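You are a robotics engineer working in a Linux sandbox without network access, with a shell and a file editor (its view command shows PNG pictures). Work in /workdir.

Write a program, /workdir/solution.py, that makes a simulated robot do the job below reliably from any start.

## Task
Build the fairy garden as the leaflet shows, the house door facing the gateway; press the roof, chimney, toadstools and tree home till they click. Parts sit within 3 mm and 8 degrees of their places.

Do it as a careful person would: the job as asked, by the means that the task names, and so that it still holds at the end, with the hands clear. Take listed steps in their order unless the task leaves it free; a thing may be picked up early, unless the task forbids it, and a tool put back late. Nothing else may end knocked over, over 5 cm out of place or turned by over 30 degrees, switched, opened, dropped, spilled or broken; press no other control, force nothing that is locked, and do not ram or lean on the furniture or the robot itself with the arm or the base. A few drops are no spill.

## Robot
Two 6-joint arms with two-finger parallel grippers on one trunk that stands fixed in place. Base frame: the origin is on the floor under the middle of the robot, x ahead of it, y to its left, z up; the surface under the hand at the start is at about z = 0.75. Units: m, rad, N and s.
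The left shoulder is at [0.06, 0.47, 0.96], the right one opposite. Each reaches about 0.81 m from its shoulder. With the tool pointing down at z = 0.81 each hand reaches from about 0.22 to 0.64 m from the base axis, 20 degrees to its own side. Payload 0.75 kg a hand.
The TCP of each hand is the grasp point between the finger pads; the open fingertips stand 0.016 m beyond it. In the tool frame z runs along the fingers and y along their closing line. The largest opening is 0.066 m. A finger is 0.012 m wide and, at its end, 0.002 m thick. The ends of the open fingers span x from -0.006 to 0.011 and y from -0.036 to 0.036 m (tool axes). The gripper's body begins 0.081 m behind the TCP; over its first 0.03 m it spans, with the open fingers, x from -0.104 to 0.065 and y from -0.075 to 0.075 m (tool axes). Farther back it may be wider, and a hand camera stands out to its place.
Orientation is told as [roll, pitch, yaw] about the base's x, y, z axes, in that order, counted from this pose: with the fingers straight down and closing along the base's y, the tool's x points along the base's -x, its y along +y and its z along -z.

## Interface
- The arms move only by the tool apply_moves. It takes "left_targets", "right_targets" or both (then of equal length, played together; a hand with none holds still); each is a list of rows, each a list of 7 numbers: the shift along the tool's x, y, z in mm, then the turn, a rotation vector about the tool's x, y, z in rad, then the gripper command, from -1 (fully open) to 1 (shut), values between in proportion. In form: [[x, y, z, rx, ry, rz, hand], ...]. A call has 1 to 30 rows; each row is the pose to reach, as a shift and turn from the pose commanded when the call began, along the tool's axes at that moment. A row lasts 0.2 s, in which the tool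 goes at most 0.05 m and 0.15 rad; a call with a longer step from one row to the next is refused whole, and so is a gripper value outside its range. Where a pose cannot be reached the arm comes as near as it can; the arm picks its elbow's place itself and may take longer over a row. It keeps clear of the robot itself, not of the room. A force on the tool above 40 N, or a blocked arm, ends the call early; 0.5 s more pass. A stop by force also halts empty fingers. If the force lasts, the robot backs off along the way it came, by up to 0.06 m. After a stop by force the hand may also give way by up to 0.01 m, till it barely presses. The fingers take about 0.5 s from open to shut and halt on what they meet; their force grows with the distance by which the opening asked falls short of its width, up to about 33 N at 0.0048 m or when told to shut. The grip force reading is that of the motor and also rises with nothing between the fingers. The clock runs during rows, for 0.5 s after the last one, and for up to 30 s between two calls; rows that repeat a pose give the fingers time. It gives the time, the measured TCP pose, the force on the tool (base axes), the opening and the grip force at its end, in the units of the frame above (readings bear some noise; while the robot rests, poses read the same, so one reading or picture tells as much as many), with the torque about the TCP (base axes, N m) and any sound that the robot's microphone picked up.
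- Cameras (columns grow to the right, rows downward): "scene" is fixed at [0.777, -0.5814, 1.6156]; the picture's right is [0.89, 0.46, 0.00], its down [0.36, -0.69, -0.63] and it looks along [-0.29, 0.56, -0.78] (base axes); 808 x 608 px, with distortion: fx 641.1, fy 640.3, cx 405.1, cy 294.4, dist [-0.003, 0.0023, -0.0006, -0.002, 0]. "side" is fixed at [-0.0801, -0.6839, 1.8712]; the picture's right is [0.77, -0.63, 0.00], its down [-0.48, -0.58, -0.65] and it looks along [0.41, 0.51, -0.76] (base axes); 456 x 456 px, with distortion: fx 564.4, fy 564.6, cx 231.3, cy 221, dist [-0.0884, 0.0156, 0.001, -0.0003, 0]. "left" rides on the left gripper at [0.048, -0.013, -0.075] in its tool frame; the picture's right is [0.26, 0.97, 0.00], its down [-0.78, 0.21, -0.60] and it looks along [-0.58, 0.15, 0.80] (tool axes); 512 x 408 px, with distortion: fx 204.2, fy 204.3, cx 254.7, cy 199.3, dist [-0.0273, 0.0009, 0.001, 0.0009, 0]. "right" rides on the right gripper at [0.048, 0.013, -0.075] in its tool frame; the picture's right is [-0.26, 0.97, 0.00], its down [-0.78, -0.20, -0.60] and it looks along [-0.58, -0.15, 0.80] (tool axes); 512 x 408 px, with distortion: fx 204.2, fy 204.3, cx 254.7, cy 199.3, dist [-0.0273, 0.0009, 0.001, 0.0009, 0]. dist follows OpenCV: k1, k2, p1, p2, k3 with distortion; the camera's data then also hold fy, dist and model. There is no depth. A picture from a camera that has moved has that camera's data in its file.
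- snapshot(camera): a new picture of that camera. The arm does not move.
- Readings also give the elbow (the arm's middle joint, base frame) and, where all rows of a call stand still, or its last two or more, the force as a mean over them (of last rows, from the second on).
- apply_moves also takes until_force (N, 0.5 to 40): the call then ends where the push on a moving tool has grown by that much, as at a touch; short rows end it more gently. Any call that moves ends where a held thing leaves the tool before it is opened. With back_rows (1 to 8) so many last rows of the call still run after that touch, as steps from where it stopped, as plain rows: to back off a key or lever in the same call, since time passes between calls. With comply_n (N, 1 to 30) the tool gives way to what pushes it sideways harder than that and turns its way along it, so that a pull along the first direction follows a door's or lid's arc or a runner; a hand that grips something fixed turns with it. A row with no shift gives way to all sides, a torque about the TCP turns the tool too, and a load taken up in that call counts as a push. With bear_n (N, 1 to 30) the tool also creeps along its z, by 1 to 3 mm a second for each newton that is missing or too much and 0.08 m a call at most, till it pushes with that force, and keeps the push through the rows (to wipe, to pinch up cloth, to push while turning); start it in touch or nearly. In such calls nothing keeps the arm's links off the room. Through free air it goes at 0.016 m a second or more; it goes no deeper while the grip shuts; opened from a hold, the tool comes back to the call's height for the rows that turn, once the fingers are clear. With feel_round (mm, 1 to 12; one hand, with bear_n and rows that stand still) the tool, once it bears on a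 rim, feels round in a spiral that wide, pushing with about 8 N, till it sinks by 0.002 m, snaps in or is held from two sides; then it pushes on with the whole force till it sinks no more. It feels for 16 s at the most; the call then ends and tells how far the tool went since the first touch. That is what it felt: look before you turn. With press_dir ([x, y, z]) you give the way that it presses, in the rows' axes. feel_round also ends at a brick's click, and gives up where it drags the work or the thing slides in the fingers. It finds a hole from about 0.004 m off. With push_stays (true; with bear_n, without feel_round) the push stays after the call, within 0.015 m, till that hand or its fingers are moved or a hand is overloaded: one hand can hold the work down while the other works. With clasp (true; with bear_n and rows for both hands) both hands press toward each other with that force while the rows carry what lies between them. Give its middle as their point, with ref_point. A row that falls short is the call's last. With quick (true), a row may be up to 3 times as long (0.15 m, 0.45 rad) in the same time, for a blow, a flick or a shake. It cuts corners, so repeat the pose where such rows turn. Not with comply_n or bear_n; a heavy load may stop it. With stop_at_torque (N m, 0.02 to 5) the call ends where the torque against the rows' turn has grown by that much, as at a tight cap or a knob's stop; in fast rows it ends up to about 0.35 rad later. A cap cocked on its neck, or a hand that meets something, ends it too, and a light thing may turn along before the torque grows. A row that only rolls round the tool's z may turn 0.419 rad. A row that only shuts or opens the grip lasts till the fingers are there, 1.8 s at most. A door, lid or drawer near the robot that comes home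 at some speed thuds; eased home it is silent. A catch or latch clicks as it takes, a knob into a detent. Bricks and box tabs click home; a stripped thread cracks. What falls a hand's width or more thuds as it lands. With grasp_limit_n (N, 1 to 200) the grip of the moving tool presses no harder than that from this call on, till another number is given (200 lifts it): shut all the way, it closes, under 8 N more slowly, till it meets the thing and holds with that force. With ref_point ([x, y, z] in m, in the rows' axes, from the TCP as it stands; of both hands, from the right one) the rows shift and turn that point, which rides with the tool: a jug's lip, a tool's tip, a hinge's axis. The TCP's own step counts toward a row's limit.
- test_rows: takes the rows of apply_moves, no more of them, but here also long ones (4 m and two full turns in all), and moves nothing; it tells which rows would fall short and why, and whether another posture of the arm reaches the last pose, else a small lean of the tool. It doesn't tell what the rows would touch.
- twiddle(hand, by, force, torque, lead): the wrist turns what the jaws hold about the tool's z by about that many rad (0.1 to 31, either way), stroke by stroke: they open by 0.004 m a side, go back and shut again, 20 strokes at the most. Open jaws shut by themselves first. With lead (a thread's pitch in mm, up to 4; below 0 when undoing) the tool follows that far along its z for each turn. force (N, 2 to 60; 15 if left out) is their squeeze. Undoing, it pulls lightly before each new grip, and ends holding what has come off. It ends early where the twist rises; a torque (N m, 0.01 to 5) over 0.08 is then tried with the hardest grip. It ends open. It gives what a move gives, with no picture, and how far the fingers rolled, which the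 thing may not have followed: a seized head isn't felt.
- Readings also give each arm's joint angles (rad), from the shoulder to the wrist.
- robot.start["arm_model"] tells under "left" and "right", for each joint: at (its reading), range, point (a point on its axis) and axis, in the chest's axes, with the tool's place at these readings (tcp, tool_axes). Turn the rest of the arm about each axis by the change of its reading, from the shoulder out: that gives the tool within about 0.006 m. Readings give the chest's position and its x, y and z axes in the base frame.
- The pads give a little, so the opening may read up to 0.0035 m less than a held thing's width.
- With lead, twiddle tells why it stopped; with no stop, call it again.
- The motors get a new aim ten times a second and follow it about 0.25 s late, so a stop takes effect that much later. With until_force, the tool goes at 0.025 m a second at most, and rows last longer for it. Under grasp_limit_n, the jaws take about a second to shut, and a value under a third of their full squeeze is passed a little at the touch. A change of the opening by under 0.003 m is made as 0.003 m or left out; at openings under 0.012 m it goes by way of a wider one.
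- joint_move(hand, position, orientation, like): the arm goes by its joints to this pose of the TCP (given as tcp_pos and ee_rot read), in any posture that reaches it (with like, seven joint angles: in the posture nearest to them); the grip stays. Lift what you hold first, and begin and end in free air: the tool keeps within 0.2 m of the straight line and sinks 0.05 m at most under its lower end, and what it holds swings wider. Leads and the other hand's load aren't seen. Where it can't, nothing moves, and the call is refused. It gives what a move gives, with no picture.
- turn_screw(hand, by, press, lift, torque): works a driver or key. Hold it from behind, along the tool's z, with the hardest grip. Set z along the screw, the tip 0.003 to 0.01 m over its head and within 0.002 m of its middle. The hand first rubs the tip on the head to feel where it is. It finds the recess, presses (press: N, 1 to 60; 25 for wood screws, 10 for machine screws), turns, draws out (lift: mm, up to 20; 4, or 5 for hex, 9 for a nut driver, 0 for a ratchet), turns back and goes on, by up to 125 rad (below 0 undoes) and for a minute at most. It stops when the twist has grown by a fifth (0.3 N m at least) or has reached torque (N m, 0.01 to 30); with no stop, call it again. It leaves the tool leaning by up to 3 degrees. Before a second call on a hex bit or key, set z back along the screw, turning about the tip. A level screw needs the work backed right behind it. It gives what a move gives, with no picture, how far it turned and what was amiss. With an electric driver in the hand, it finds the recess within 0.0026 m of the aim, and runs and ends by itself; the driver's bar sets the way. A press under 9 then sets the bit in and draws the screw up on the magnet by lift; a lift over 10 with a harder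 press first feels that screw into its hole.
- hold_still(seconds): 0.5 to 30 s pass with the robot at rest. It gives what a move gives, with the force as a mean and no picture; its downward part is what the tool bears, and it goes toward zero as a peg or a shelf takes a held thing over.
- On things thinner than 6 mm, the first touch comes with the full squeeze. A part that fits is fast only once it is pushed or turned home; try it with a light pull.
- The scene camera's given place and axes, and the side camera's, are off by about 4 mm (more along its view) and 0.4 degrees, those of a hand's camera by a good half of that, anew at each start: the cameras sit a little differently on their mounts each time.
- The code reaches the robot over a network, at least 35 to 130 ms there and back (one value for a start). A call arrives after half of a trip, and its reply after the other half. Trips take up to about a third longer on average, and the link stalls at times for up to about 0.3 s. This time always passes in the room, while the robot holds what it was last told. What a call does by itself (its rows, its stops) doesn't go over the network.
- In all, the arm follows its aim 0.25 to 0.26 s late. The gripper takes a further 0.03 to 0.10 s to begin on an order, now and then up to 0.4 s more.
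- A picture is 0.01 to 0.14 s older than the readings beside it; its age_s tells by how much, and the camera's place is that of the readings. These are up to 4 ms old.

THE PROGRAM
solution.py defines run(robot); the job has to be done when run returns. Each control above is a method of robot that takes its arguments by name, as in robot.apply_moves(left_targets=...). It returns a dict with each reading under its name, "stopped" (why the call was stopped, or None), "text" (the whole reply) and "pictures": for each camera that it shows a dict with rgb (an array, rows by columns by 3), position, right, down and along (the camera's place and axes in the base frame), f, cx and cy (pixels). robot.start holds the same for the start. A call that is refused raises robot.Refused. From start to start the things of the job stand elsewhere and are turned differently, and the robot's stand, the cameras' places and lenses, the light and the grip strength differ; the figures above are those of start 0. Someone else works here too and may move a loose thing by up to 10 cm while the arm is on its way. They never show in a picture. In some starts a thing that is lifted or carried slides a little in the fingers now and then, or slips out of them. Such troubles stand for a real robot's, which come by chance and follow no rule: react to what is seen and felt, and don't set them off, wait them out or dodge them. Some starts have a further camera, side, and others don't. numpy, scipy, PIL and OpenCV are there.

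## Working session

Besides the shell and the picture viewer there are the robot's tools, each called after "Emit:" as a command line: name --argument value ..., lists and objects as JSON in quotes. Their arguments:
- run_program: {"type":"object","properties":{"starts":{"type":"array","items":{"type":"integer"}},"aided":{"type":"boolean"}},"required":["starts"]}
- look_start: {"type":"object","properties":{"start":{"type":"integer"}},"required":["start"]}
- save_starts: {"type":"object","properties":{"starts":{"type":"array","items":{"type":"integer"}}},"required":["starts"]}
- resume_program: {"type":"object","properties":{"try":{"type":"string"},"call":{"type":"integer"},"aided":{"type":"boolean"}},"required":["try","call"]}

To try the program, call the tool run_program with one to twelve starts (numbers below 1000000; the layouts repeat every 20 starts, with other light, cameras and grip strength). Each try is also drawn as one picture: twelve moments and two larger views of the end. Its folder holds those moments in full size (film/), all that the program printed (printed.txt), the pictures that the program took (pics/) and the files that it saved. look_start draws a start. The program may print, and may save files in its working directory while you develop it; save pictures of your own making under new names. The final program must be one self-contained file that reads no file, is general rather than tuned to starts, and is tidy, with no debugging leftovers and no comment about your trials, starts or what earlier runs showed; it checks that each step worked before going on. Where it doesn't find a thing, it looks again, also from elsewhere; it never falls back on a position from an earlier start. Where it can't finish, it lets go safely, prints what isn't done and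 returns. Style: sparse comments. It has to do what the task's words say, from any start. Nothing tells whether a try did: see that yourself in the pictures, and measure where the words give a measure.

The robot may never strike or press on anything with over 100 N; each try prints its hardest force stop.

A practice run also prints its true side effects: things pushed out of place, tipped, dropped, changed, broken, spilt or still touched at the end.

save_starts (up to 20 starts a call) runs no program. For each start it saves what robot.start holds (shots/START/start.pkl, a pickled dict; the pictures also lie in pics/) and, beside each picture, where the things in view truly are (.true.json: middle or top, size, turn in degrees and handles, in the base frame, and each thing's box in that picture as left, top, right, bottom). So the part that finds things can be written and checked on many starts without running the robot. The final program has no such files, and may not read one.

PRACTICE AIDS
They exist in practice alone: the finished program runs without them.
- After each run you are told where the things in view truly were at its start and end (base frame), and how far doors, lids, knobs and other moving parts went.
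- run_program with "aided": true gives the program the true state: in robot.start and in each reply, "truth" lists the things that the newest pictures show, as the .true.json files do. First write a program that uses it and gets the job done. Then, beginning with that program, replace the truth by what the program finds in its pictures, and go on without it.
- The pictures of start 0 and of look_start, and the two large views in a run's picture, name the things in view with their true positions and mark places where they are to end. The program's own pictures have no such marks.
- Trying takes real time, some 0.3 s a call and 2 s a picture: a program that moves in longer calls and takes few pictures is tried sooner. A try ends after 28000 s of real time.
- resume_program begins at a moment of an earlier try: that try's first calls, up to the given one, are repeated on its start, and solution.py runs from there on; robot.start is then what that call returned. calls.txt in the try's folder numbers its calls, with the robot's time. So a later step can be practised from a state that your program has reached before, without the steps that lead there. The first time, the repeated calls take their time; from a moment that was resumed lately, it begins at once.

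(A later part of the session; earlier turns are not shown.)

```bash
cd /workdir && cat src/g_find.py src/h_job.py src/i_build.py
```

```text
# ---------------------------------------------------------------- finding things

CELL = 0.0025
FLOOR = box(np.arange(0.2, 0.86, CELL), np.arange(-0.62, 0.6, CELL), [TABLE]).reshape(264, -1, 3)
CHROMA = np.array([[1 / 3, 1 / 3, 1 / 3], [1, -1, 0], [0, -1, 1]], np.float32)


def shifts(reach, step):
    span = np.arange(-reach, reach + step / 2, step)
    return box(span, span, [0])


def yawed(spot, rest, step, full=2 * np.pi):
    return frame(about(Z, np.arange(0, full - 1e-6, step)), spot) @ rest


def tinted(view, others):
    """Each pixel's colour relative to the bare table round it, and where the table isn't hidden by anything known."""
    logs = np.log(cv2.GaussianBlur(view.image, (0, 0), 0.7) + 6) @ CHROMA.T
    coarse = logs[2::4, 2::4]
    ground = view.ground(np.argwhere(np.ones(coarse.shape[:2]))[:, ::-1] * 4 + 1.5, TABLE)
    hidden = [screened(view.eye, ground, screens).reshape(coarse.shape[:2]) for screens in (view.screens, others)]
    clear = (np.all((ground >= FLOOR[0, 0] - 0.01) & (ground <= FLOOR[-1, -1] + 0.01), 1).reshape(coarse.shape[:2])
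             & (cv2.dilate(hidden[0].astype(np.uint8), np.ones((5, 5))) == 0) & ~hidden[1])
    table = np.median(coarse[clear], 0) if clear.any() else coarse.mean((0, 1))
    for sigma in (20, 12, 7):
        weight = (clear * np.exp(-0.5 * norm((coarse - table) / (0.04 * sigma, 0.07, 0.1)) ** 2))[..., None]
        sums = cv2.GaussianBlur(np.dstack([coarse * weight, weight]).astype(np.float32), (0, 0), sigma)
        table = (sums[..., :3] + 0.01 * table) / (sums[..., 3:] + 0.01)
    table, clear = (cv2.resize(a.astype(np.float32), None, fx=4, fy=4) for a in (table, clear))
    return logs[:len(table), :table.shape[1]] - table[:len(logs), :logs.shape[1]], clear > 0.5


def likeness(tints, colours):
    """How surely each tint is one of the colours, rather than the table in light or shade."""
    def near(colour, scatter):
        return np.exp(-0.5 * np.sum(((tints - np.float32(colour)) / np.float32(scatter)) ** 2, -1))

    own = sum(near(colour, np.array([0.4, 0.07, 0.09]) + 0.2 * norm(np.array(colour[1:]))) for colour in colours)
    return own / (own + 0.15 + 12 * near((0, 0, 0), (0.1, 0.03, 0.04)) + 3 * near((-0.4, 0.03, -0.05), (0.3, 0.05, 0.07)))


def disc(radius):
    kernel = cv2.getStructuringElement(cv2.MORPH_ELLIPSE, (2 * round(radius / CELL) + 1,) * 2)
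    return kernel / kernel.sum()


def peaks(score, count, apart):
    score, found = score.copy(), []
    while len(found) < count and score.max() > 0.06:
        found.append(np.unravel_index(score.argmax(), score.shape))
        score[norm(FLOOR - FLOOR[found[-1]]) < apart] = 0
    return found


def sharpness(view, points):
    """About how many pixels a millimetre of the table spans there."""
    sight = view.eye - points
    return sight[..., 2] / norm(sight) ** 2 * view.focal[0] * MM


def unglared(view, pixels):
    return np.interp(view.read(cv2.blur(view.image[..., 1], (15, 15)), pixels), (225, 252), (1, 0.45))


def scan(shape, poses, views, others, moves, paints=None):
    """Each pose's best shift by the edges, and by the paint that lies inside the outline but not outside; best first."""
    found = []
    for pose in poses:
        score = np.zeros(len(moves))
        for k, view in enumerate(views):
            pixels, normals, flow, _, outer = view.outline(shape, pose, others, 130)
            pixels = pixels + np.moveaxis(flow[..., :3] @ moves.T, 2, 0)
            score += view.match(pixels, normals) / len(views)
            for depth in (-3.5, -1.5, 1.5, 3.5) if paints else ():
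                seen = view.read(paints[k], pixels[:, outer] + depth * normals[outer])
                score -= np.sign(depth) * seen.sum(1) / max(outer.sum(), 15) / (4 * len(views))
        found.append((score.max(), shifted(pose, moves[score.argmax()])))
    return sorted(found, key=lambda option: -option[0])


class Survey:
    """Some views, and a chart of the table's colours put together from them."""

    def __init__(self, views, others=(), height=0.01):
        self.views, self.tints, total, weights = views, {}, 0, 1e-4
        for view in views:
            self.tints[view], clear = tinted(view, others)
            pixels = view.project(FLOOR + height * Z)
            weight = (sharpness(view, FLOOR) * unglared(view, pixels)) ** 4 * view.inside(pixels) * view.read(clear, pixels)
            total, weights = total + view.read(self.tints[view], pixels) * weight[..., None], weights + weight
        self.chart = (total / weights[..., None]).astype(np.float32)

    def best(self, spot, radius, others, count=1):
        """The views that show the spot best."""
        points = spot + lathe((radius, 0.005), (radius / 2, 0.02), sides=8)

        def worth(view):
            pixels = view.project(points)
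            shown = (view.inside(pixels) & ~screened(view.eye, points, view.screens)) * (1 - 0.5 * screened(view.eye, points, others))
            return shown.mean() ** 3 * sharpness(view, spot) * unglared(view, pixels).mean()

        return sorted(self.views, key=worth, reverse=True)[:count]

    def evidence(self, colours, others):
        evidence = likeness(self.chart, colours)
        for shape, pose in others:
            hull = cv2.convexHull(np.int32((place(pose, shape.corners) - FLOOR[0, 0])[:, 1::-1] / CELL + 0.5).copy())
            cv2.fillConvexPoly(evidence, hull, 0)
            cv2.polylines(evidence, [hull], True, 0, 2)
        return evidence

    def rectangles(self, colours, size, others, count):
        """Poses of the rectangles of this size that the colours fill best."""
        evidence, yaws, scores = np.minimum(self.evidence(colours, others), 0.3), np.arange(-np.pi / 2, np.pi / 2, 0.05), []
        cells = shifts(CELL * 98, CELL).reshape(197, 197, 3)
        for rot in about(Z, yaws):
            beyond = (np.abs(cells @ rot)[..., :2] - np.array(size) / 2).max(-1)
            inner, ring = beyond < 0, np.abs(beyond - 0.022) < 0.01
            scores.append(cv2.filter2D(evidence, -1, inner / inner.sum() - ring / ring.sum()))
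        return [frame(about(Z, yaws[np.argmax(scores, 0)[cell]]), FLOOR[cell]) for cell in peaks(np.max(scores, 0), count, 0.05)]

    def clutter(self, others):
        """Boxes round the large things that aren't part of the kit."""
        mask = np.uint8(self.evidence([WOOD, GLOSSY_WOOD, BROWN, GREY, PINK], others) > 0.5)
        for operation, radius in ((cv2.MORPH_CLOSE, 0.012), (cv2.MORPH_OPEN, 0.042), (cv2.MORPH_DILATE, 0.006)):
            mask = cv2.morphologyEx(mask, operation, np.uint8(disc(radius) > 0))
        outlines = (cv2.boxPoints(cv2.minAreaRect(contour))[:, ::-1] * CELL + FLOOR[0, 0, :2]
                    for contour in cv2.findContours(mask, cv2.RETR_EXTERNAL, cv2.CHAIN_APPROX_NONE)[0])
        return [Shape([np.vstack([level(outline / MM, 0), level(outline / MM, 110)])]) for outline in outlines]

    def rate(self, kind, pose, view, others):
        """The pose fitted to one view, and how well it explains it; what is hidden there counts for little."""
        shape = kind.shape
        basis = spread((0.002, 0.002, 0.001), (0.02, 0.02, 0.1 if kind.period(pose) else 0), shape.middle @ pose[:3, :3].T)
        fit = track(shape, pose, basis, [view], others)
        score = scan(shape, [fit.pose], [view], others, shifts(0.001, 0.001), [likeness(self.tints[view], kind.colours)])[0][0]
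        shown = min(1, fit.count / max(1, len(shape.outline(place(inverse(pose), view.eye)[0], 2 / view.focal[0], 260)[0])))
        return fit.pose, shown * (score + fit.score) + (1 - shown) * 0.5

    def find(self, kind, others, count=5):
        """Places where a part of this kind may be resting, with a rating of each; best first."""
        shape, found = kind.shape, []
        thick = np.sort(np.ptp(shape.corners, axis=0))[1] / 2
        evidence = cv2.filter2D(self.evidence(kind.colours, others), -1, disc(thick)) * (FLOOR[..., 1] > -0.52)
        for cell in peaks(evidence, count, max(0.025, 1.2 * thick)):
            views, step = self.best(FLOOR[cell], shape.radius, others, 2), min(0.26, 0.006 / shape.radius)
            poses = [pose for rest in kind.rests for pose in yawed(FLOOR[cell], rest, step, kind.period(rest) or step)]
            paint = likeness(self.tints[views[0]], kind.colours)
            for _, pose in scan(shape, poses, views[:1], others, shifts(min(shape.radius * 0.7, 0.03), 0.002), [paint])[:3]:
                pose, rating = self.rate(kind, pose, views[0], others)
                for view in views[1:]:
                    again = scan(shape, [pose], [view], others, shifts(0.008, 0.002))[0][1]
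                    rating = 0.65 * rating + 0.35 * self.rate(kind, again, view, others)[1]
                sunk = max((other.depth(place(inverse(spot) @ pose, shape.corners)).max() for other, spot in others), default=0)
                found.append((rating - np.clip(sunk / MM - 5, 0, 10) / 10, pose))
        return sorted(found, key=lambda option: -option[0])


def find_saucer(survey, others=()):
    """Fits the saucer to the round patch of green: the fit, and the view in which it was made."""
    for cell in peaks(cv2.filter2D(likeness(survey.chart, [GRASS]), -1, disc(0.12)) * (FLOOR[..., 0] < 0.72), 1, 0):
        view, = survey.best(FLOOR[cell], 0.1, others)
        found = scan(SAUCER, yawed(FLOOR[cell], np.eye(4), 0.07), [view], others, shifts(0.024, 0.003))
        basis = spread((0.004, 0.004, 0.006), (0.04, 0.04, 0.03), LAWN * MM * Z)
        return max((seek(SAUCER, pose, basis, [view], others) for _, pose in found[:5]), key=lambda fit: fit.score), view
    return None, None


def find_rack(survey, others):
    fits = []
    for pose in survey.rectangles([WOOD, GLOSSY_WOOD, BROWN], (0.23, 0.17), others, 4):
        views = survey.best(pose[:3, 3], 0.1, others, 2)
        poses = pose @ frame(about(Z, np.add.outer((0, np.pi), np.arange(-0.06, 0.07, 0.03)).ravel()))
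        pose = scan(FULL_RACK, poses, views, others, shifts(0.014, 0.002))[0][1]
        fits.append(seek(FULL_RACK, pose, spread((0.002, 0.002, 0.001), (0, 0, 0.02)), views, others))
    return max(fits, key=lambda fit: fit.score, default=None)


def find_leaflet(survey, others):
    """Fits the leaflet to the strip of paper along its foot."""
    for pose in survey.rectangles([GREY], (0.02, 0.42), others, 1):
        views = survey.best(pose[:3, 3] + 0.1 * (X + Z), 0.12, others, 3)
        poses = pose @ frame(about(Z, np.arange(-0.04, 0.05, 0.02)), -0.015 * X)
        pose = scan(LEAFLET, poses, views, others, shifts(0.03, 0.003) * (0.4, 1, 1))[0][1]
        return seek(LEAFLET, pose, spread((0.002, 0.003, 0), (0, 0, 0.01)), views, others)
    return None


# ---------------------------------------------------------------- the job

UNSEEN = [box((0.2, 0.9), (-0.7, 0.7), [TABLE + 0.1]), box((0.68, 0.9), (-0.35, 0.4), [2])]


class Thing:
    def __init__(self, name, shape, pose=None, kind=None):
        self.name, self.shape, self.pose, self.kind = name, shape, pose, kind
        self.holder, self.held, self.base, self.seat = None, None, None, None

    def solids(self):
        if self.shape is SAUCER:
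            return [place(self.pose, lathe((127, LAWN), sides=32) * MM)]
        return [place(self.pose, piece) for piece in self.shape.pieces]

    @property
    def middle(self):
        return place(self.pose, self.shape.middle)[0]


class Hands:
    """Both arms among the things: looking, travelling, gripping."""

    def __init__(self, robot):
        self.robot = robot
        self.arms = {hand: Arm(robot, hand) for hand in HANDS}
        self.things, self.unknown = [], UNSEEN

    def other(self, arm):
        return self.arms[HANDS[arm.hand == "left"]]

    def update(self):
        for thing in self.things:
            if thing.holder:
                thing.pose = thing.holder.pose @ thing.held
            elif thing.base:
                thing.pose = thing.base.pose @ thing.seat

    def room(self, *without):
        standing = [thing for thing in self.things if thing.pose is not None and not thing.holder and thing not in without]
        return Room(self.unknown + [solid for thing in standing for solid in thing.solids()])

    def others(self, *without):
        self.update()
        return [(thing.shape, thing.pose) for thing in self.things if thing.pose is not None and thing not in without]

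    def load(self, arm):
        return np.vstack([np.zeros((0, 3))] + [place(thing.held, thing.shape.corners[::2])
                                               for thing in self.things if thing.holder is arm])

    def neighbour(self, arm):
        other = self.other(arm)
        return cKDTree(bulk(other.hand, other.joints, other.width, self.load(other)))

    def travel(self, arm, goal):
        if norm(goal - arm.joints) > 0.03:
            arm.bias = np.zeros(6)
            arm.follow(route(arm, goal, self.room(), self.neighbour(arm), self.load(arm)))

    def park(self, arm):
        self.travel(arm, PARKED[arm.hand])

    def look(self, arm):
        picture = self.robot.snapshot(camera=arm.hand)["pictures"][arm.hand]
        q = solve(arm.hand, camera_pose(picture) @ inverse(arm.mount))
        view = View(picture, arm.camera(q), arm.screens()[:2] + self.other(arm).screens())
        view.readings = q
        return view

    def vantage(self, arm, points, distance, dislike, without=()):
        """Moves the hand's camera to where it sees the points well; dislike rates the lines of sight."""
        azimuth, tilt, lean, away = np.array(list(product(np.arange(24) * np.pi / 12, np.arange(-0.3, 1.1, 0.22),
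                                                          (0.1, 0.35, 0.65, 0.95), distance * np.array([1, 1.2, 1.5, 2])))).T
        tools = pointing(np.zeros(3), azimuth, tilt)
        rays = np.einsum("nij,nj->ni", tools[:, :3, :3], np.c_[-np.sin(lean), 0 * lean, np.cos(lean)])
        eyes = points.mean(0) - rays * away[:, None]
        tools = shifted(tools, eyes - tools[:, :3, :3] @ arm.mount[:3, 3])
        q = solve(arm.hand, tools)
        cost = strain(q) + 3 * np.log(away / distance) + dislike(rays) + 0.5 * lean + 0.15 * np.nan_to_num(norm(q - arm.joints))
        order = np.argsort(cost)[:min(400, np.isfinite(cost).sum())]
        cloud = bulk(arm.hand, q[order], OPEN, every=5)
        clear = ((self.room().sunk(cloud)[..., 2].max(1) < -20)
                 & np.isinf(self.neighbour(arm).query(cloud, distance_upper_bound=0.04)[0].min(1)))
        best, screens = (np.inf, None), self.others(*without) + self.other(arm).screens()
        for k in order[clear][:60]:
            if cost[k] < best[0]:
                best = min(best, (cost[k] + 8 * screened(eyes[k], points, screens).mean(), k))
        if best[1] is not None:
            arm.open(OPEN)
            self.travel(arm, q[best[1]])
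        return best[1] is not None


def sloping(elevation, azimuth=None):
    """Rates lines of sight by how far they are from this slope and bearing."""
    def dislike(rays):
        aside = 0 if azimuth is None else wrap(heading(rays) - azimuth)
        return 4 * (np.arcsin(-rays[:, 2]) - elevation) ** 2 + 2 * aside ** 2
    return dislike


class Builder(Hands):
    def locate(self, arm):
        """A picture, with the arm's place corrected by the saucer in it."""
        view, pose = self.look(arm), self.saucer.pose
        fit = seek(SAUCER, pose, camera_spread(view, pose, 0.002, 0.008), [view], self.others(self.saucer))
        if fit.score > 0.4:
            arm.correct(pose @ inverse(fit.pose))
            view.pose, view.screens[:2] = arm.camera(view.readings), arm.screens()[:2]
        return view

    def refit(self, thing, views, shift, turning, axes=np.eye(3)):
        basis = spread(np.multiply(shift, MM), np.radians(turning), thing.middle - thing.pose[:3, 3], axes)
        return seek(thing.shape, thing.pose, basis, views, self.others(thing))

    def pick(self, part, move):
        arm = self.arms[move.hand]
        self.park(self.other(arm))
        arm.open(OPEN)
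        self.travel(arm, solve(arm.hand, backed(part.pose @ move.grasp, BACK)))
        part.pose = self.refit(part, [self.look(arm)], (5, 5, 1.5), (0.4, 0.4, 0 if part.kind.round and part.pose[2, 2] > 0.99 else 6)).pose
        tool = part.pose @ move.grasp
        arm.open(opening_for(move.width))
        arm.go(backed(tool, 0.012), step=0.012)
        arm.nudge(np.eye(4), backed(tool, 0.005))
        arm.nudge(np.eye(4), tool)
        off = gap(np.eye(4), inverse(tool) @ arm.pose)
        arm.fingers(0)
        part.holder, part.held = arm, inverse(move.grasp @ twisted(np.eye(4), off * (1, 0, 1, 0, 1, 0)))
        arm.go(shifted(arm.pose, 0.025 * Z), step=0.012)
        print("  pick", part.name, "off", off * 1000, "width", arm.width, move.width)

    def sight(self, arm, part, watching):
        views = [self.locate(a) for a in [arm, self.other(arm)][:1 + watching]]
        self.update()
        fit = self.refit(part, views, (2, 0.7, 2), (1, 3, 1), arm.pose[:3, :3])
        print("  in hand", round(fit.score, 2), gap(part.held, inverse(arm.pose) @ fit.pose) * 1000)
        part.held = inverse(arm.pose) @ fit.pose

    def insert(self, part, goal, depth):
        arm, watcher = part.holder, self.other(part.holder)
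        self.travel(arm, solve(arm.hand, shifted(goal, (depth + 0.011) * Z) @ inverse(part.held)))
        self.update()
        points = place(goal, lathe((0.008, depth + 0.003), (0.008, depth + 0.012), (0.02, depth + 0.003), sides=6))
        watching = self.vantage(watcher, points, 0.15, 0.5, [part], goal[:3, 3] - arm.camera(arm.q)[:3, 3])
        self.sight(arm, part, watching)
        for height in (5, 3, 2, 1.5):
            arm.nudge(part.held, shifted(goal, (depth + height * MM) * Z))
            off = gap(goal, arm.pose @ part.held)
            print("  at", height, off * 1000)
            if height < 5 and norm(off[:2]) < 0.7 * MM:
                break
        for height in (depth / 2, -0.002):
            arm.nudge(part.held, shifted(goal, height * Z), learn=0)
            print("  in", gap(goal, arm.pose @ part.held) * 1000, arm.force)
```

```bash
cd /workdir && cat dev/src.py dev/rec.py dev/exp1.py dev/exp3.py dev/sv.py dev/det.py dev/spot.py; cat solution.py
```

```text
import glob,sys,pickle,os,time
def source(upto='z'): return ''.join(open(f).read() for f in sorted(glob.glob('/workdir/src/[a-z]_*.py')) if os.path.basename(f)[0]<=upto)
for _f in sorted(glob.glob('/workdir/src/[a-z]_*.py')): exec(compile(open(_f).read(),_f,'exec'))
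np.set_printoptions(precision=2,suppress=True,linewidth=200)
def load(n): return pickle.load(open(f'/workdir/runs/{n}/log.pkl','rb'))
def save(n,im,k=1):
    im=np.clip(im,0,255).astype(np.uint8)
    if k!=1: im=cv2.resize(im,None,fx=k,fy=k,interpolation=cv2.INTER_CUBIC)
    cv2.imwrite(f'/workdir/v/{n}.png',im[...,::-1])
def grid(ims,n):
    ims=list(ims)
    while len(ims)%n: ims.append(ims[0]*0)
    return np.vstack([np.hstack(ims[i:i+n]) for i in range(0,len(ims),n)])
def overlay(view,items,size=400,half=None,at=None,text='',others=(),flip=True,gain=True,dots=True):
    out=[view.outline(s,p,others)[0] for s,p in items]; A=np.vstack(out) if out else np.zeros((0,2))
    if at is None: at=(A.min(0)+A.max(0))/2 if len(A) else np.array(view.image.shape[1::-1])/2
    if half is None: half=max(16,np.abs(A-at).max()*1.25) if len(A) else 250
    k=size/(2*half)*(-1 if flip else 1); M=np.array([[k,0,size/2-k*at[0]],[0,k,size/2-k*at[1]]])
    im=cv2.warpAffine(view.image,M,(size,size),flags=cv2.INTER_CUBIC)
    if gain: im=np.clip(im/np.percentile(im,99).clip(20),0,1)**0.8*255
    im=np.ascontiguousarray(np.clip(im,0,255).astype(np.uint8))
    for P,c in zip(out,[(0,255,255),(255,0,255),(255,255,0),(0,0,255)]*9):
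        for p in (P@M[:,:2].T+M[:,2])*dots: cv2.circle(im,(int(p[0]*16),int(p[1]*16)),14,c,-1,16,4)
    cv2.putText(im,text,(3,13),0,0.42,(0,0,0),3,16); cv2.putText(im,text,(3,13),0,0.42,(255,255,255),1,16)
    return im
def read_pose(r,h): return frame(Rotation.from_euler('xyz',r[h+'_ee_rot']).as_matrix()@DOWN,r[h+'_tcp_pos'])
import json
def picture(run,name):
    p=json.load(open(f'/workdir/runs/{run}/pics/{name}.json')); p['rgb']=cv2.imread(f'/workdir/runs/{run}/pics/{name}.png')[...,::-1]; return p
def pics(run): return sorted(os.path.basename(f)[:-4] for f in glob.glob(f'/workdir/runs/{run}/pics/*.png'))
from src import *
import src
def strip(r):
    r=dict(r); r['pictures']={c:{k:v for k,v in p.items() if k!='rgb'} for c,p in r.get('pictures',{}).items()}; return r
class Rec:
    def __init__(s,robot): s.r=robot; s.start=robot.start; s.log=[]; s.last=robot.start; s.tag=''; s.extra={}; s.Refused=robot.Refused; s.truth=robot.start.get('truth'); s.known={}; s.base=0; s.keys=set(robot.start); s.learn(robot.start)
    def learn(s,r):
        if r.get('truth'):
            s.truth=r['truth']
    def __getattr__(s,name):
        def call(**k):
            r=getattr(s.r,name)(**k)
            if 'clock' in r: s.last=strip(r)
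            s.learn(r)
            s.log.append(dict(name=name,k=k,r=strip(r),last=s.last,tag=s.tag))
            if r.get('stopped'): print(s.base+len(s.log),'STOP',r['stopped'])
            for key in r:
                if key not in s.keys and not any(w in key for w in ('truth','joints allow','taken','mean force','stopped in')): print('   #',s.base+len(s.log),key,r[key])
            return r
        return call
    def dump(s): pickle.dump((s.start,s.log),open('log.pkl','wb')); pickle.dump(s.extra,open('extra.pkl','wb'))
def okq(q): return (q[...,2]>0.45)&(q[...,2]<2.6)&(q[...,1]<1.2)&(q[...,4]>0.3)&(q[...,4]<2.1)&(np.abs(q[...,3])<2.0)&(np.abs(q[...,5])<2.8)
def look_pose(arm,point,dist,az,tilt,lean=0.25):
    M=pointing(np.zeros(3),az,tilt); ray=np.array([-np.sin(lean),0,np.cos(lean)])
    return shifted(M,point-place(M,arm.mount[:3,3]+ray*dist)[...,0,:])
def snap(R,arm):
    p=R.snapshot(camera=arm.hand)['pictures'][arm.hand]; q=solve(arm.hand,camera_pose(p)@inverse(arm.mount)); v=View(p,arm.camera(q),arm.screens()[:2]); v.q=q; return v
def home(h): return pointing([0.3,0.36 if h=='left' else -0.36,0.98],-0.4 if h=='left' else 0.4,0.1)
def calib(R,arms,S,hands=HANDS,sg=None,views=((0.3,0,0.3,0.2),(0.26,0.9,0.5,0.2),(0.26,-0.9,0.5,0.2),(0.22,-0.4,0.3,0.45),(0.22,0.5,0.3,0.45),(0.32,0,0.55,0.3))):
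    sg=sg or []; ep=len(S)-1
    for h in hands:
        a=arms[h]; a.bias=np.zeros(6); n=0; c=S[-1][:3,3]+[0,0,0.03]; az0=heading(c-SHOULDER[h])
        for d,az,tilt,lean in views:
            for extra in np.arange(0,0.6,0.05):
                M=look_pose(a,c+unit((SHOULDER[h]-c)*[1,1,0])*extra*0.2,d,az0+az,tilt+extra*0.3,lean)
                if okq(solve(h,M)) and M[2,3]>0.86: break
            else: continue
            a.swing(M); v=snap(R,a); f=seek(SAUCER,S[-1],camera_spread(v,S[-1],*((0.008,0.05) if n==0 else (0.004,0.015))),[v])
            if f.score>0.6 and f.count>60: n+=1; sg.append((h,v.q,ep,inverse(f.pose)@v.pose,sighting_weight(v,f))); S,r=calibrate(arms,sg,S)
        a.go(shifted(a.pose,[0,0,0.02])); a.swing(home(h)); print(h,n,a.flaws*1000)
    return S,sg
def tru(R,name): return [t for t in R.truth if t['name']==name][0]
def tpose(t,z=TABLE): return frame(about(Z,np.radians(t['yaw'])),[*t['centre'][:2],z])
TRUE={'round stone':'round stepping stone','square stone':'square stepping stone','three-sided stone':'three-sided stepping stone','house':'pot house','roof':'house roof','chimney':'chimney','tall stalk':'tall stalk','short stalk':'short stalk','red cap':'red toadstool cap','orange cap':'orange toadstool cap','flower pot':'little flower pot','gateway':'garden gateway','fence':'fence panel'}
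SHEET=[]
def watch_seek(R):
    old=src.seek
    def seek(shape,start,basis,views,others=(),**k):
        f=old(shape,start,basis,views,others,**k)
        for v in views[:3]:
            if shape is not SAUCER or 1: SHEET.append(overlay(v,[(shape,f.pose)],270,text=f'{R.base+len(R.log)} {R.tag} {f.score:.2f} n{f.count} s{f.surprise:.1f}',others=others))
        return f
    src.seek=seek
def sheet(name):
    if SHEET: cv2.imwrite(name+'.jpg',grid(SHEET,6)[...,::-1],[1,90]); SHEET.clear()
from rec import *
def rel(R,name):
    try:
        s=tru(R,'garden saucer'); S=tpose(s); return [(place(inverse(S),np.array(t['centre']))[0].round(4)*1000,t['yaw']-s['yaw'],t['tilt'],t['foot_top_z']) for t in R.truth if t['name']==TRUE[name if name in TRUE else 'fence'] and norm(np.array(t['centre'][:2])-s['centre'][:2])<0.13]
    except IndexError: return None
def setup(R):
    B=Builder(R); T0=list(R.truth); arms=B.arms
    for h in HANDS: arms[h].swing(home(h))
    R.snapshot(camera='scene'); T0=list(R.truth)
    S,sg=calib(R,arms,[tpose(tru(R,'garden saucer'))]); B.saucer=Thing('saucer',SAUCER,S[0]); B.things.append(B.saucer); B.sg=sg
    fences=[t for t in T0 if t['name']=='fence panel']; B.by={'saucer':B.saucer}
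    for name,kind,*_ in STEPS:
        t=fences.pop(0) if 'fence' in name else next((t for t in T0 if t['name']==TRUE.get(name)),None)
        P=None if t is None else tpose(t,t['foot_top_z'][0])
        if t and t['tilt']>5: P=None
        if 'three' in name: P=P@frame(pos=(0,-0.004,0))
        th=Thing(name,kind.shape,P,kind); B.things.append(th); B.by[name]=th
    return B
def direct(B,part,goal):
    room=B.room(part); return min((Move(h,part.kind,grasp_costs(h,part.kind,part.pose,room),grasp_costs(h,part.kind,shifted(goal,0.002*Z),room),goal) for h in HANDS),key=lambda m:m.cost)
def put(B,part,goal):
    arm=part.holder; B.travel(arm,solve(arm.hand,shifted(goal,0.02*Z)@inverse(part.held))); arm.go(shifted(goal,0.005*Z)@inverse(part.held)); arm.nudge(part.held,shifted(goal,-0.001*Z),learn=0); release(B,part); part.pose=goal
def release(B,part):
    arm=part.holder; B.update(); arm.fingers(opening_for(arm.width+0.002)); part.holder=None; arm.go(backed(arm.pose,BACK),step=0.012)
def drag(B,to):
    S=B.saucer.pose; d=unit(np.r_[to,TABLE]-S[:3,3]); arm=B.arms['left']; az=heading(d); best=None
    for flip,tilt in product((1,-1),np.arange(-0.5,0.6,0.1)):
        g=inverse(S)@pointing(S[:3,3]+d*0.1234+Z*0.0325,az+flip*np.pi/2,tilt)@frame(pos=(-PAD,0,0.002-TIP)); E=frame(S[:3,:3],np.r_[to,TABLE])
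        c=strain(solve('left',S@g))+strain(solve('left',E@g))+3*tilt**2
        if best is None or c<best[0]: best=(c,g,E)
    c,g,E=best; print('drag',c); B.park(B.arms['right']); arm.open(OPEN); B.travel(arm,solve('left',backed(S@g,0.04))); B.locate(arm); arm.open(0.022); arm.go(backed(S@g,0.01)); arm.nudge(np.eye(4),S@g); arm.fingers(0); print('rim',arm.width,gap(S@g,arm.pose)*1000)
    held=inverse(arm.pose)@S; arm.go(E@inverse(held),step=0.015,learn=0); print('drag end',gap(E,arm.pose@held)*1000,arm.force,arm.width); B.saucer.pose=frame(S[:3,:3],[*(arm.pose@held)[:2,3],TABLE]); arm.fingers(0.022); arm.go(backed(arm.pose,0.05)); B.park(arm)
    return S
from rec import *
SURVEY=[(0.38,0.36,0.92,-1.2,-0.4),(0.38,0.12,0.92,-0.8,-0.4),(0.38,0.2,0.98,0,-0.4),(0.5,0.2,0.92,0.8,-0.4),(0.5,0.36,0.92,0.4,-0.4),(0.56,0.44,0.92,0.4,-0.2),(0.62,0.2,0.92,0,0.4),(0.62,0.2,0.92,-0.8,0.4)]
def opening(R):
    B=Builder(R); arms=B.arms
    for a in arms.values(): a.follow(a.between(a.joints,PARKED[a.hand]))
    R.snapshot(camera='scene')
    for (h,a),side in zip(arms.items(),(1,-1)):
        for x,y,z,az,tilt in SURVEY:
            a.swing(pointing([x,y*side,z],az*side,tilt)); B.look(a)
        a.follow(a.between(a.joints,PARKED[h]))
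from rec import *
RUNS=[f'014_start{k}' for k in range(40,50)]+[f'015_start{k}' for k in range(50,60)]
def views_of(run):
    s,log=load(run)
    class R: start=s
    arms={h:Arm(R,h) for h in HANDS}; V=[]; names=[n for n in pics(run) if n[4:] in HANDS and n[:3]!='000']
    for i,e in enumerate(log):
        if 'left_tcp_pos' in e['r']:
            for a in arms.values(): a.note(e['r'])
        if e['name']=='snapshot' and e['k']['camera'] in HANDS:
            h=e['k']['camera']; a=arms[h]; p=picture(run,names.pop(0)); q=solve(h,camera_pose(p)@inverse(a.mount)); o=arms[HANDS[h=='left']]
            v=View(p,a.camera(q),a.screens()[:2]+o.screens()); v.readings=q; v.hand=h; v.local=[(sh,inverse(v.pose)@P) for sh,P in v.screens[:2]]; V.append(v)
    T={}
    for t in s['truth']+[t for e in log for t in e['r'].get('truth',[])]: T.setdefault((t['name'],round(t['centre'][0],2) if 'fence' in t['name'] else 0),t)
    return arms,V,list(T.values())
def repose(arms,V):
    for v in V: v.pose=arms[v.hand].camera(v.readings); v.screens[:2]=[(sh,v.pose@P) for sh,P in v.local]
if __name__=='__main__':
  for run in RUNS[int(sys.argv[1])::2]:
    t0=time.time(); arms,V,T=views_of(run); sg=[]; S=None; out=[]
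    for h in HANDS:
        mine=[v for v in V if v.hand==h]
        c,=peaks(cv2.filter2D(chart(mine,greenery,LAWN*MM)[...,0],-1,disc(0.12)),1,0)
        mine.sort(key=lambda v:-len(v.outline(SAUCER,frame(pos=c))[0])*unit(v.pose[:3,3]-c)[2]); n=0
        for v in mine:
            f=find_saucer(v) if n==0 else seek(SAUCER,S[0],camera_spread(v,S[0],0.004,0.025),[v])
            out.append(f'{f.score:.2f}/{f.count}')
            if f.score>0.6 and f.count>50:
                if S is None: S=[frame(about(Z,heading(f.pose[:3,0])),[*f.pose[:2,3],TABLE])]
                n+=1; sg.append((h,v.readings,0,inverse(f.pose)@v.pose,sighting_weight(v,f))); S,r=calibrate(arms,sg,S); repose(arms,V)
    ts=[t for t in T if t['name']=='garden saucer'][0]
    print(run[-2:],' '.join(out),gap(tpose(ts),S[0])[[0,1,5]]*1000,round(np.abs(r).max(),1),round(time.time()-t0))
    pickle.dump((S,sg,{h:a.flaws for h,a in arms.items()}),open(f'/workdir/runs/{run}/cal.pkl','wb'))
def calibrated(run):
    arms,V,T=views_of(run); S,sg,fl=pickle.load(open(f'/workdir/runs/{run}/cal.pkl','rb'))
    for h in HANDS: arms[h].flaws=fl[h]
    repose(arms,V); return arms,V,T,S[0]
from sv import *
ORDER=[('roof',ROOF),('red cap',RED_CAP),('square stone',SQUARE_STONE),('three-sided stone',THREE_STONE),('flower pot',POT),('tree',TREE),('house',HOUSE),('round stone',ROUND_STONE),('block',BLOCK),('orange cap',ORANGE_CAP),('chimney',CHIMNEY),('tall stalk',TALL_STALK),('short stalk',SHORT_STALK)]
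if __name__=='__main__':
  for run in RUNS[int(sys.argv[1])::2]:
    t0=time.time(); arms,V,T,S=calibrated(run); G=S@inverse(tpose([t for t in T if 'saucer' in t['name']][0])); others=[(SAUCER,S)]; ims=[]; out=[]
    sv=Survey(V,others,0.015); f=find_rack(sv,others); P=f.pose; v=sv.best(P[:3,3],0.1,others)[0]; ims.append(overlay(v,[(FULL_RACK,P)],130,text=f'{run[-2:]} {f.score:.2f}'))
    g=[t for t in T if 'gate' in t['name']][0]; out.append(f'rack {f.score:.2f} {norm((P@RACKED["gateway"])[:2,3]-(G@tpose(g))[:2,3])*1000:.0f}')
    f=find_leaflet(sv,others); ims.append(overlay(V[6],[(LEAFLET,f.pose)],130,text=f'{f.score:.2f}')); out.append(f'{f.score:.2f}')
    others+=[(RACK,P),(LEAFLET,f.pose)]+[(GATEWAY.shape if 'gate' in n else FENCE.shape,P@p) for n,p in RACKED.items()]
    cl=sv.clutter(others); others+=[(c,frame(pos=TABLE*Z)) for c in cl]; out.append(len(cl))
    sv=Survey(V,others); res={}
    for n,k in ORDER:
        F=sv.find(k,others)
        if not F: ims.append(ims[0]*0); out.append(n+' none'); continue
        sc,P=F[0]; v=sv.best(place(P,k.shape.middle)[0]*(1,1,0)+TABLE*Z,k.shape.radius,others)[0]; c=place(P,k.shape.middle)[0]; t=[t for t in T if t['name']==TRUE.get(n)]; e=norm(place(G,np.array(t[0]['centre']))[0][:2]-c[:2])*1000 if t else -1
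        sec=[f[0] for f in F if norm(place(f[1],k.shape.middle)[0]-c)>0.02]
        ims.append(overlay(v,[(k.shape,P)],130,text=f'{sc:.2f} {sec[0] if sec else 0:.2f} e{e:.0f}',others=others)); others.append((k.shape,P)); res[n]=(P,V.index(v))
        if e>18 or sec and sec[0]>sc-0.1: out.append(f'{n} e{e:.0f} {sc:.2f} {max(sec+[0]):.2f}')
    print(run[-2:],out,round(time.time()-t0)); pickle.dump((np.hstack(ims),res,others[:7].__len__(),[o[1] for o in others],sv.chart),open(f'/workdir/runs/{run}/det.pkl','wb'))
from src import *
HAND={n:('left' if any(w in n for w in ('stalk','chim','tree','fence','gate')) else 'right') for n,*_ in STEPS}
print([n[:6] for n,*_ in STEPS])
for yaw in (-90,179):
  for x,y in ((0.345,-0.02),(0.345,0.01),(0.345,0.04),(0.345,0.07),(0.37,0.02),(0.42,0.02)):
    S=frame(about(Z,np.radians(yaw)),(x,y,TABLE)); P={'saucer':S}; solids=[place(S,lathe((127,LAWN),sides=32)*MM)]; out=[]
    for n,k,base,st,*_ in STEPS:
        P[n]=P[base]@st; c=grasp_costs(HAND[n],k,P[n],Room(solids)); tools=P[n]@k.grasps[0]; tilt=np.degrees(np.arccos(np.clip(-tools[...,2,2],-1,1)))
        if k.rests[0][2,2]<0.5 and 'fence' not in n and 'gate' not in n: c=np.where(tilt>38,c,np.inf)
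        if n=='gateway': c=c[:1]
        i=np.unravel_index(c.argmin(),c.shape); out.append(f'{c[i]:4.1f}/{tilt[i]:2.0f}'); solids+=[place(P[n],p) for p in k.shape.pieces]
    print(yaw,x,y,' '.join(out))
import sys; sys.path.insert(0,'/workdir/dev')
from exp3 import *
def run(robot):
    R=Rec(robot)
    try: opening(R)
    finally: R.dump()
```

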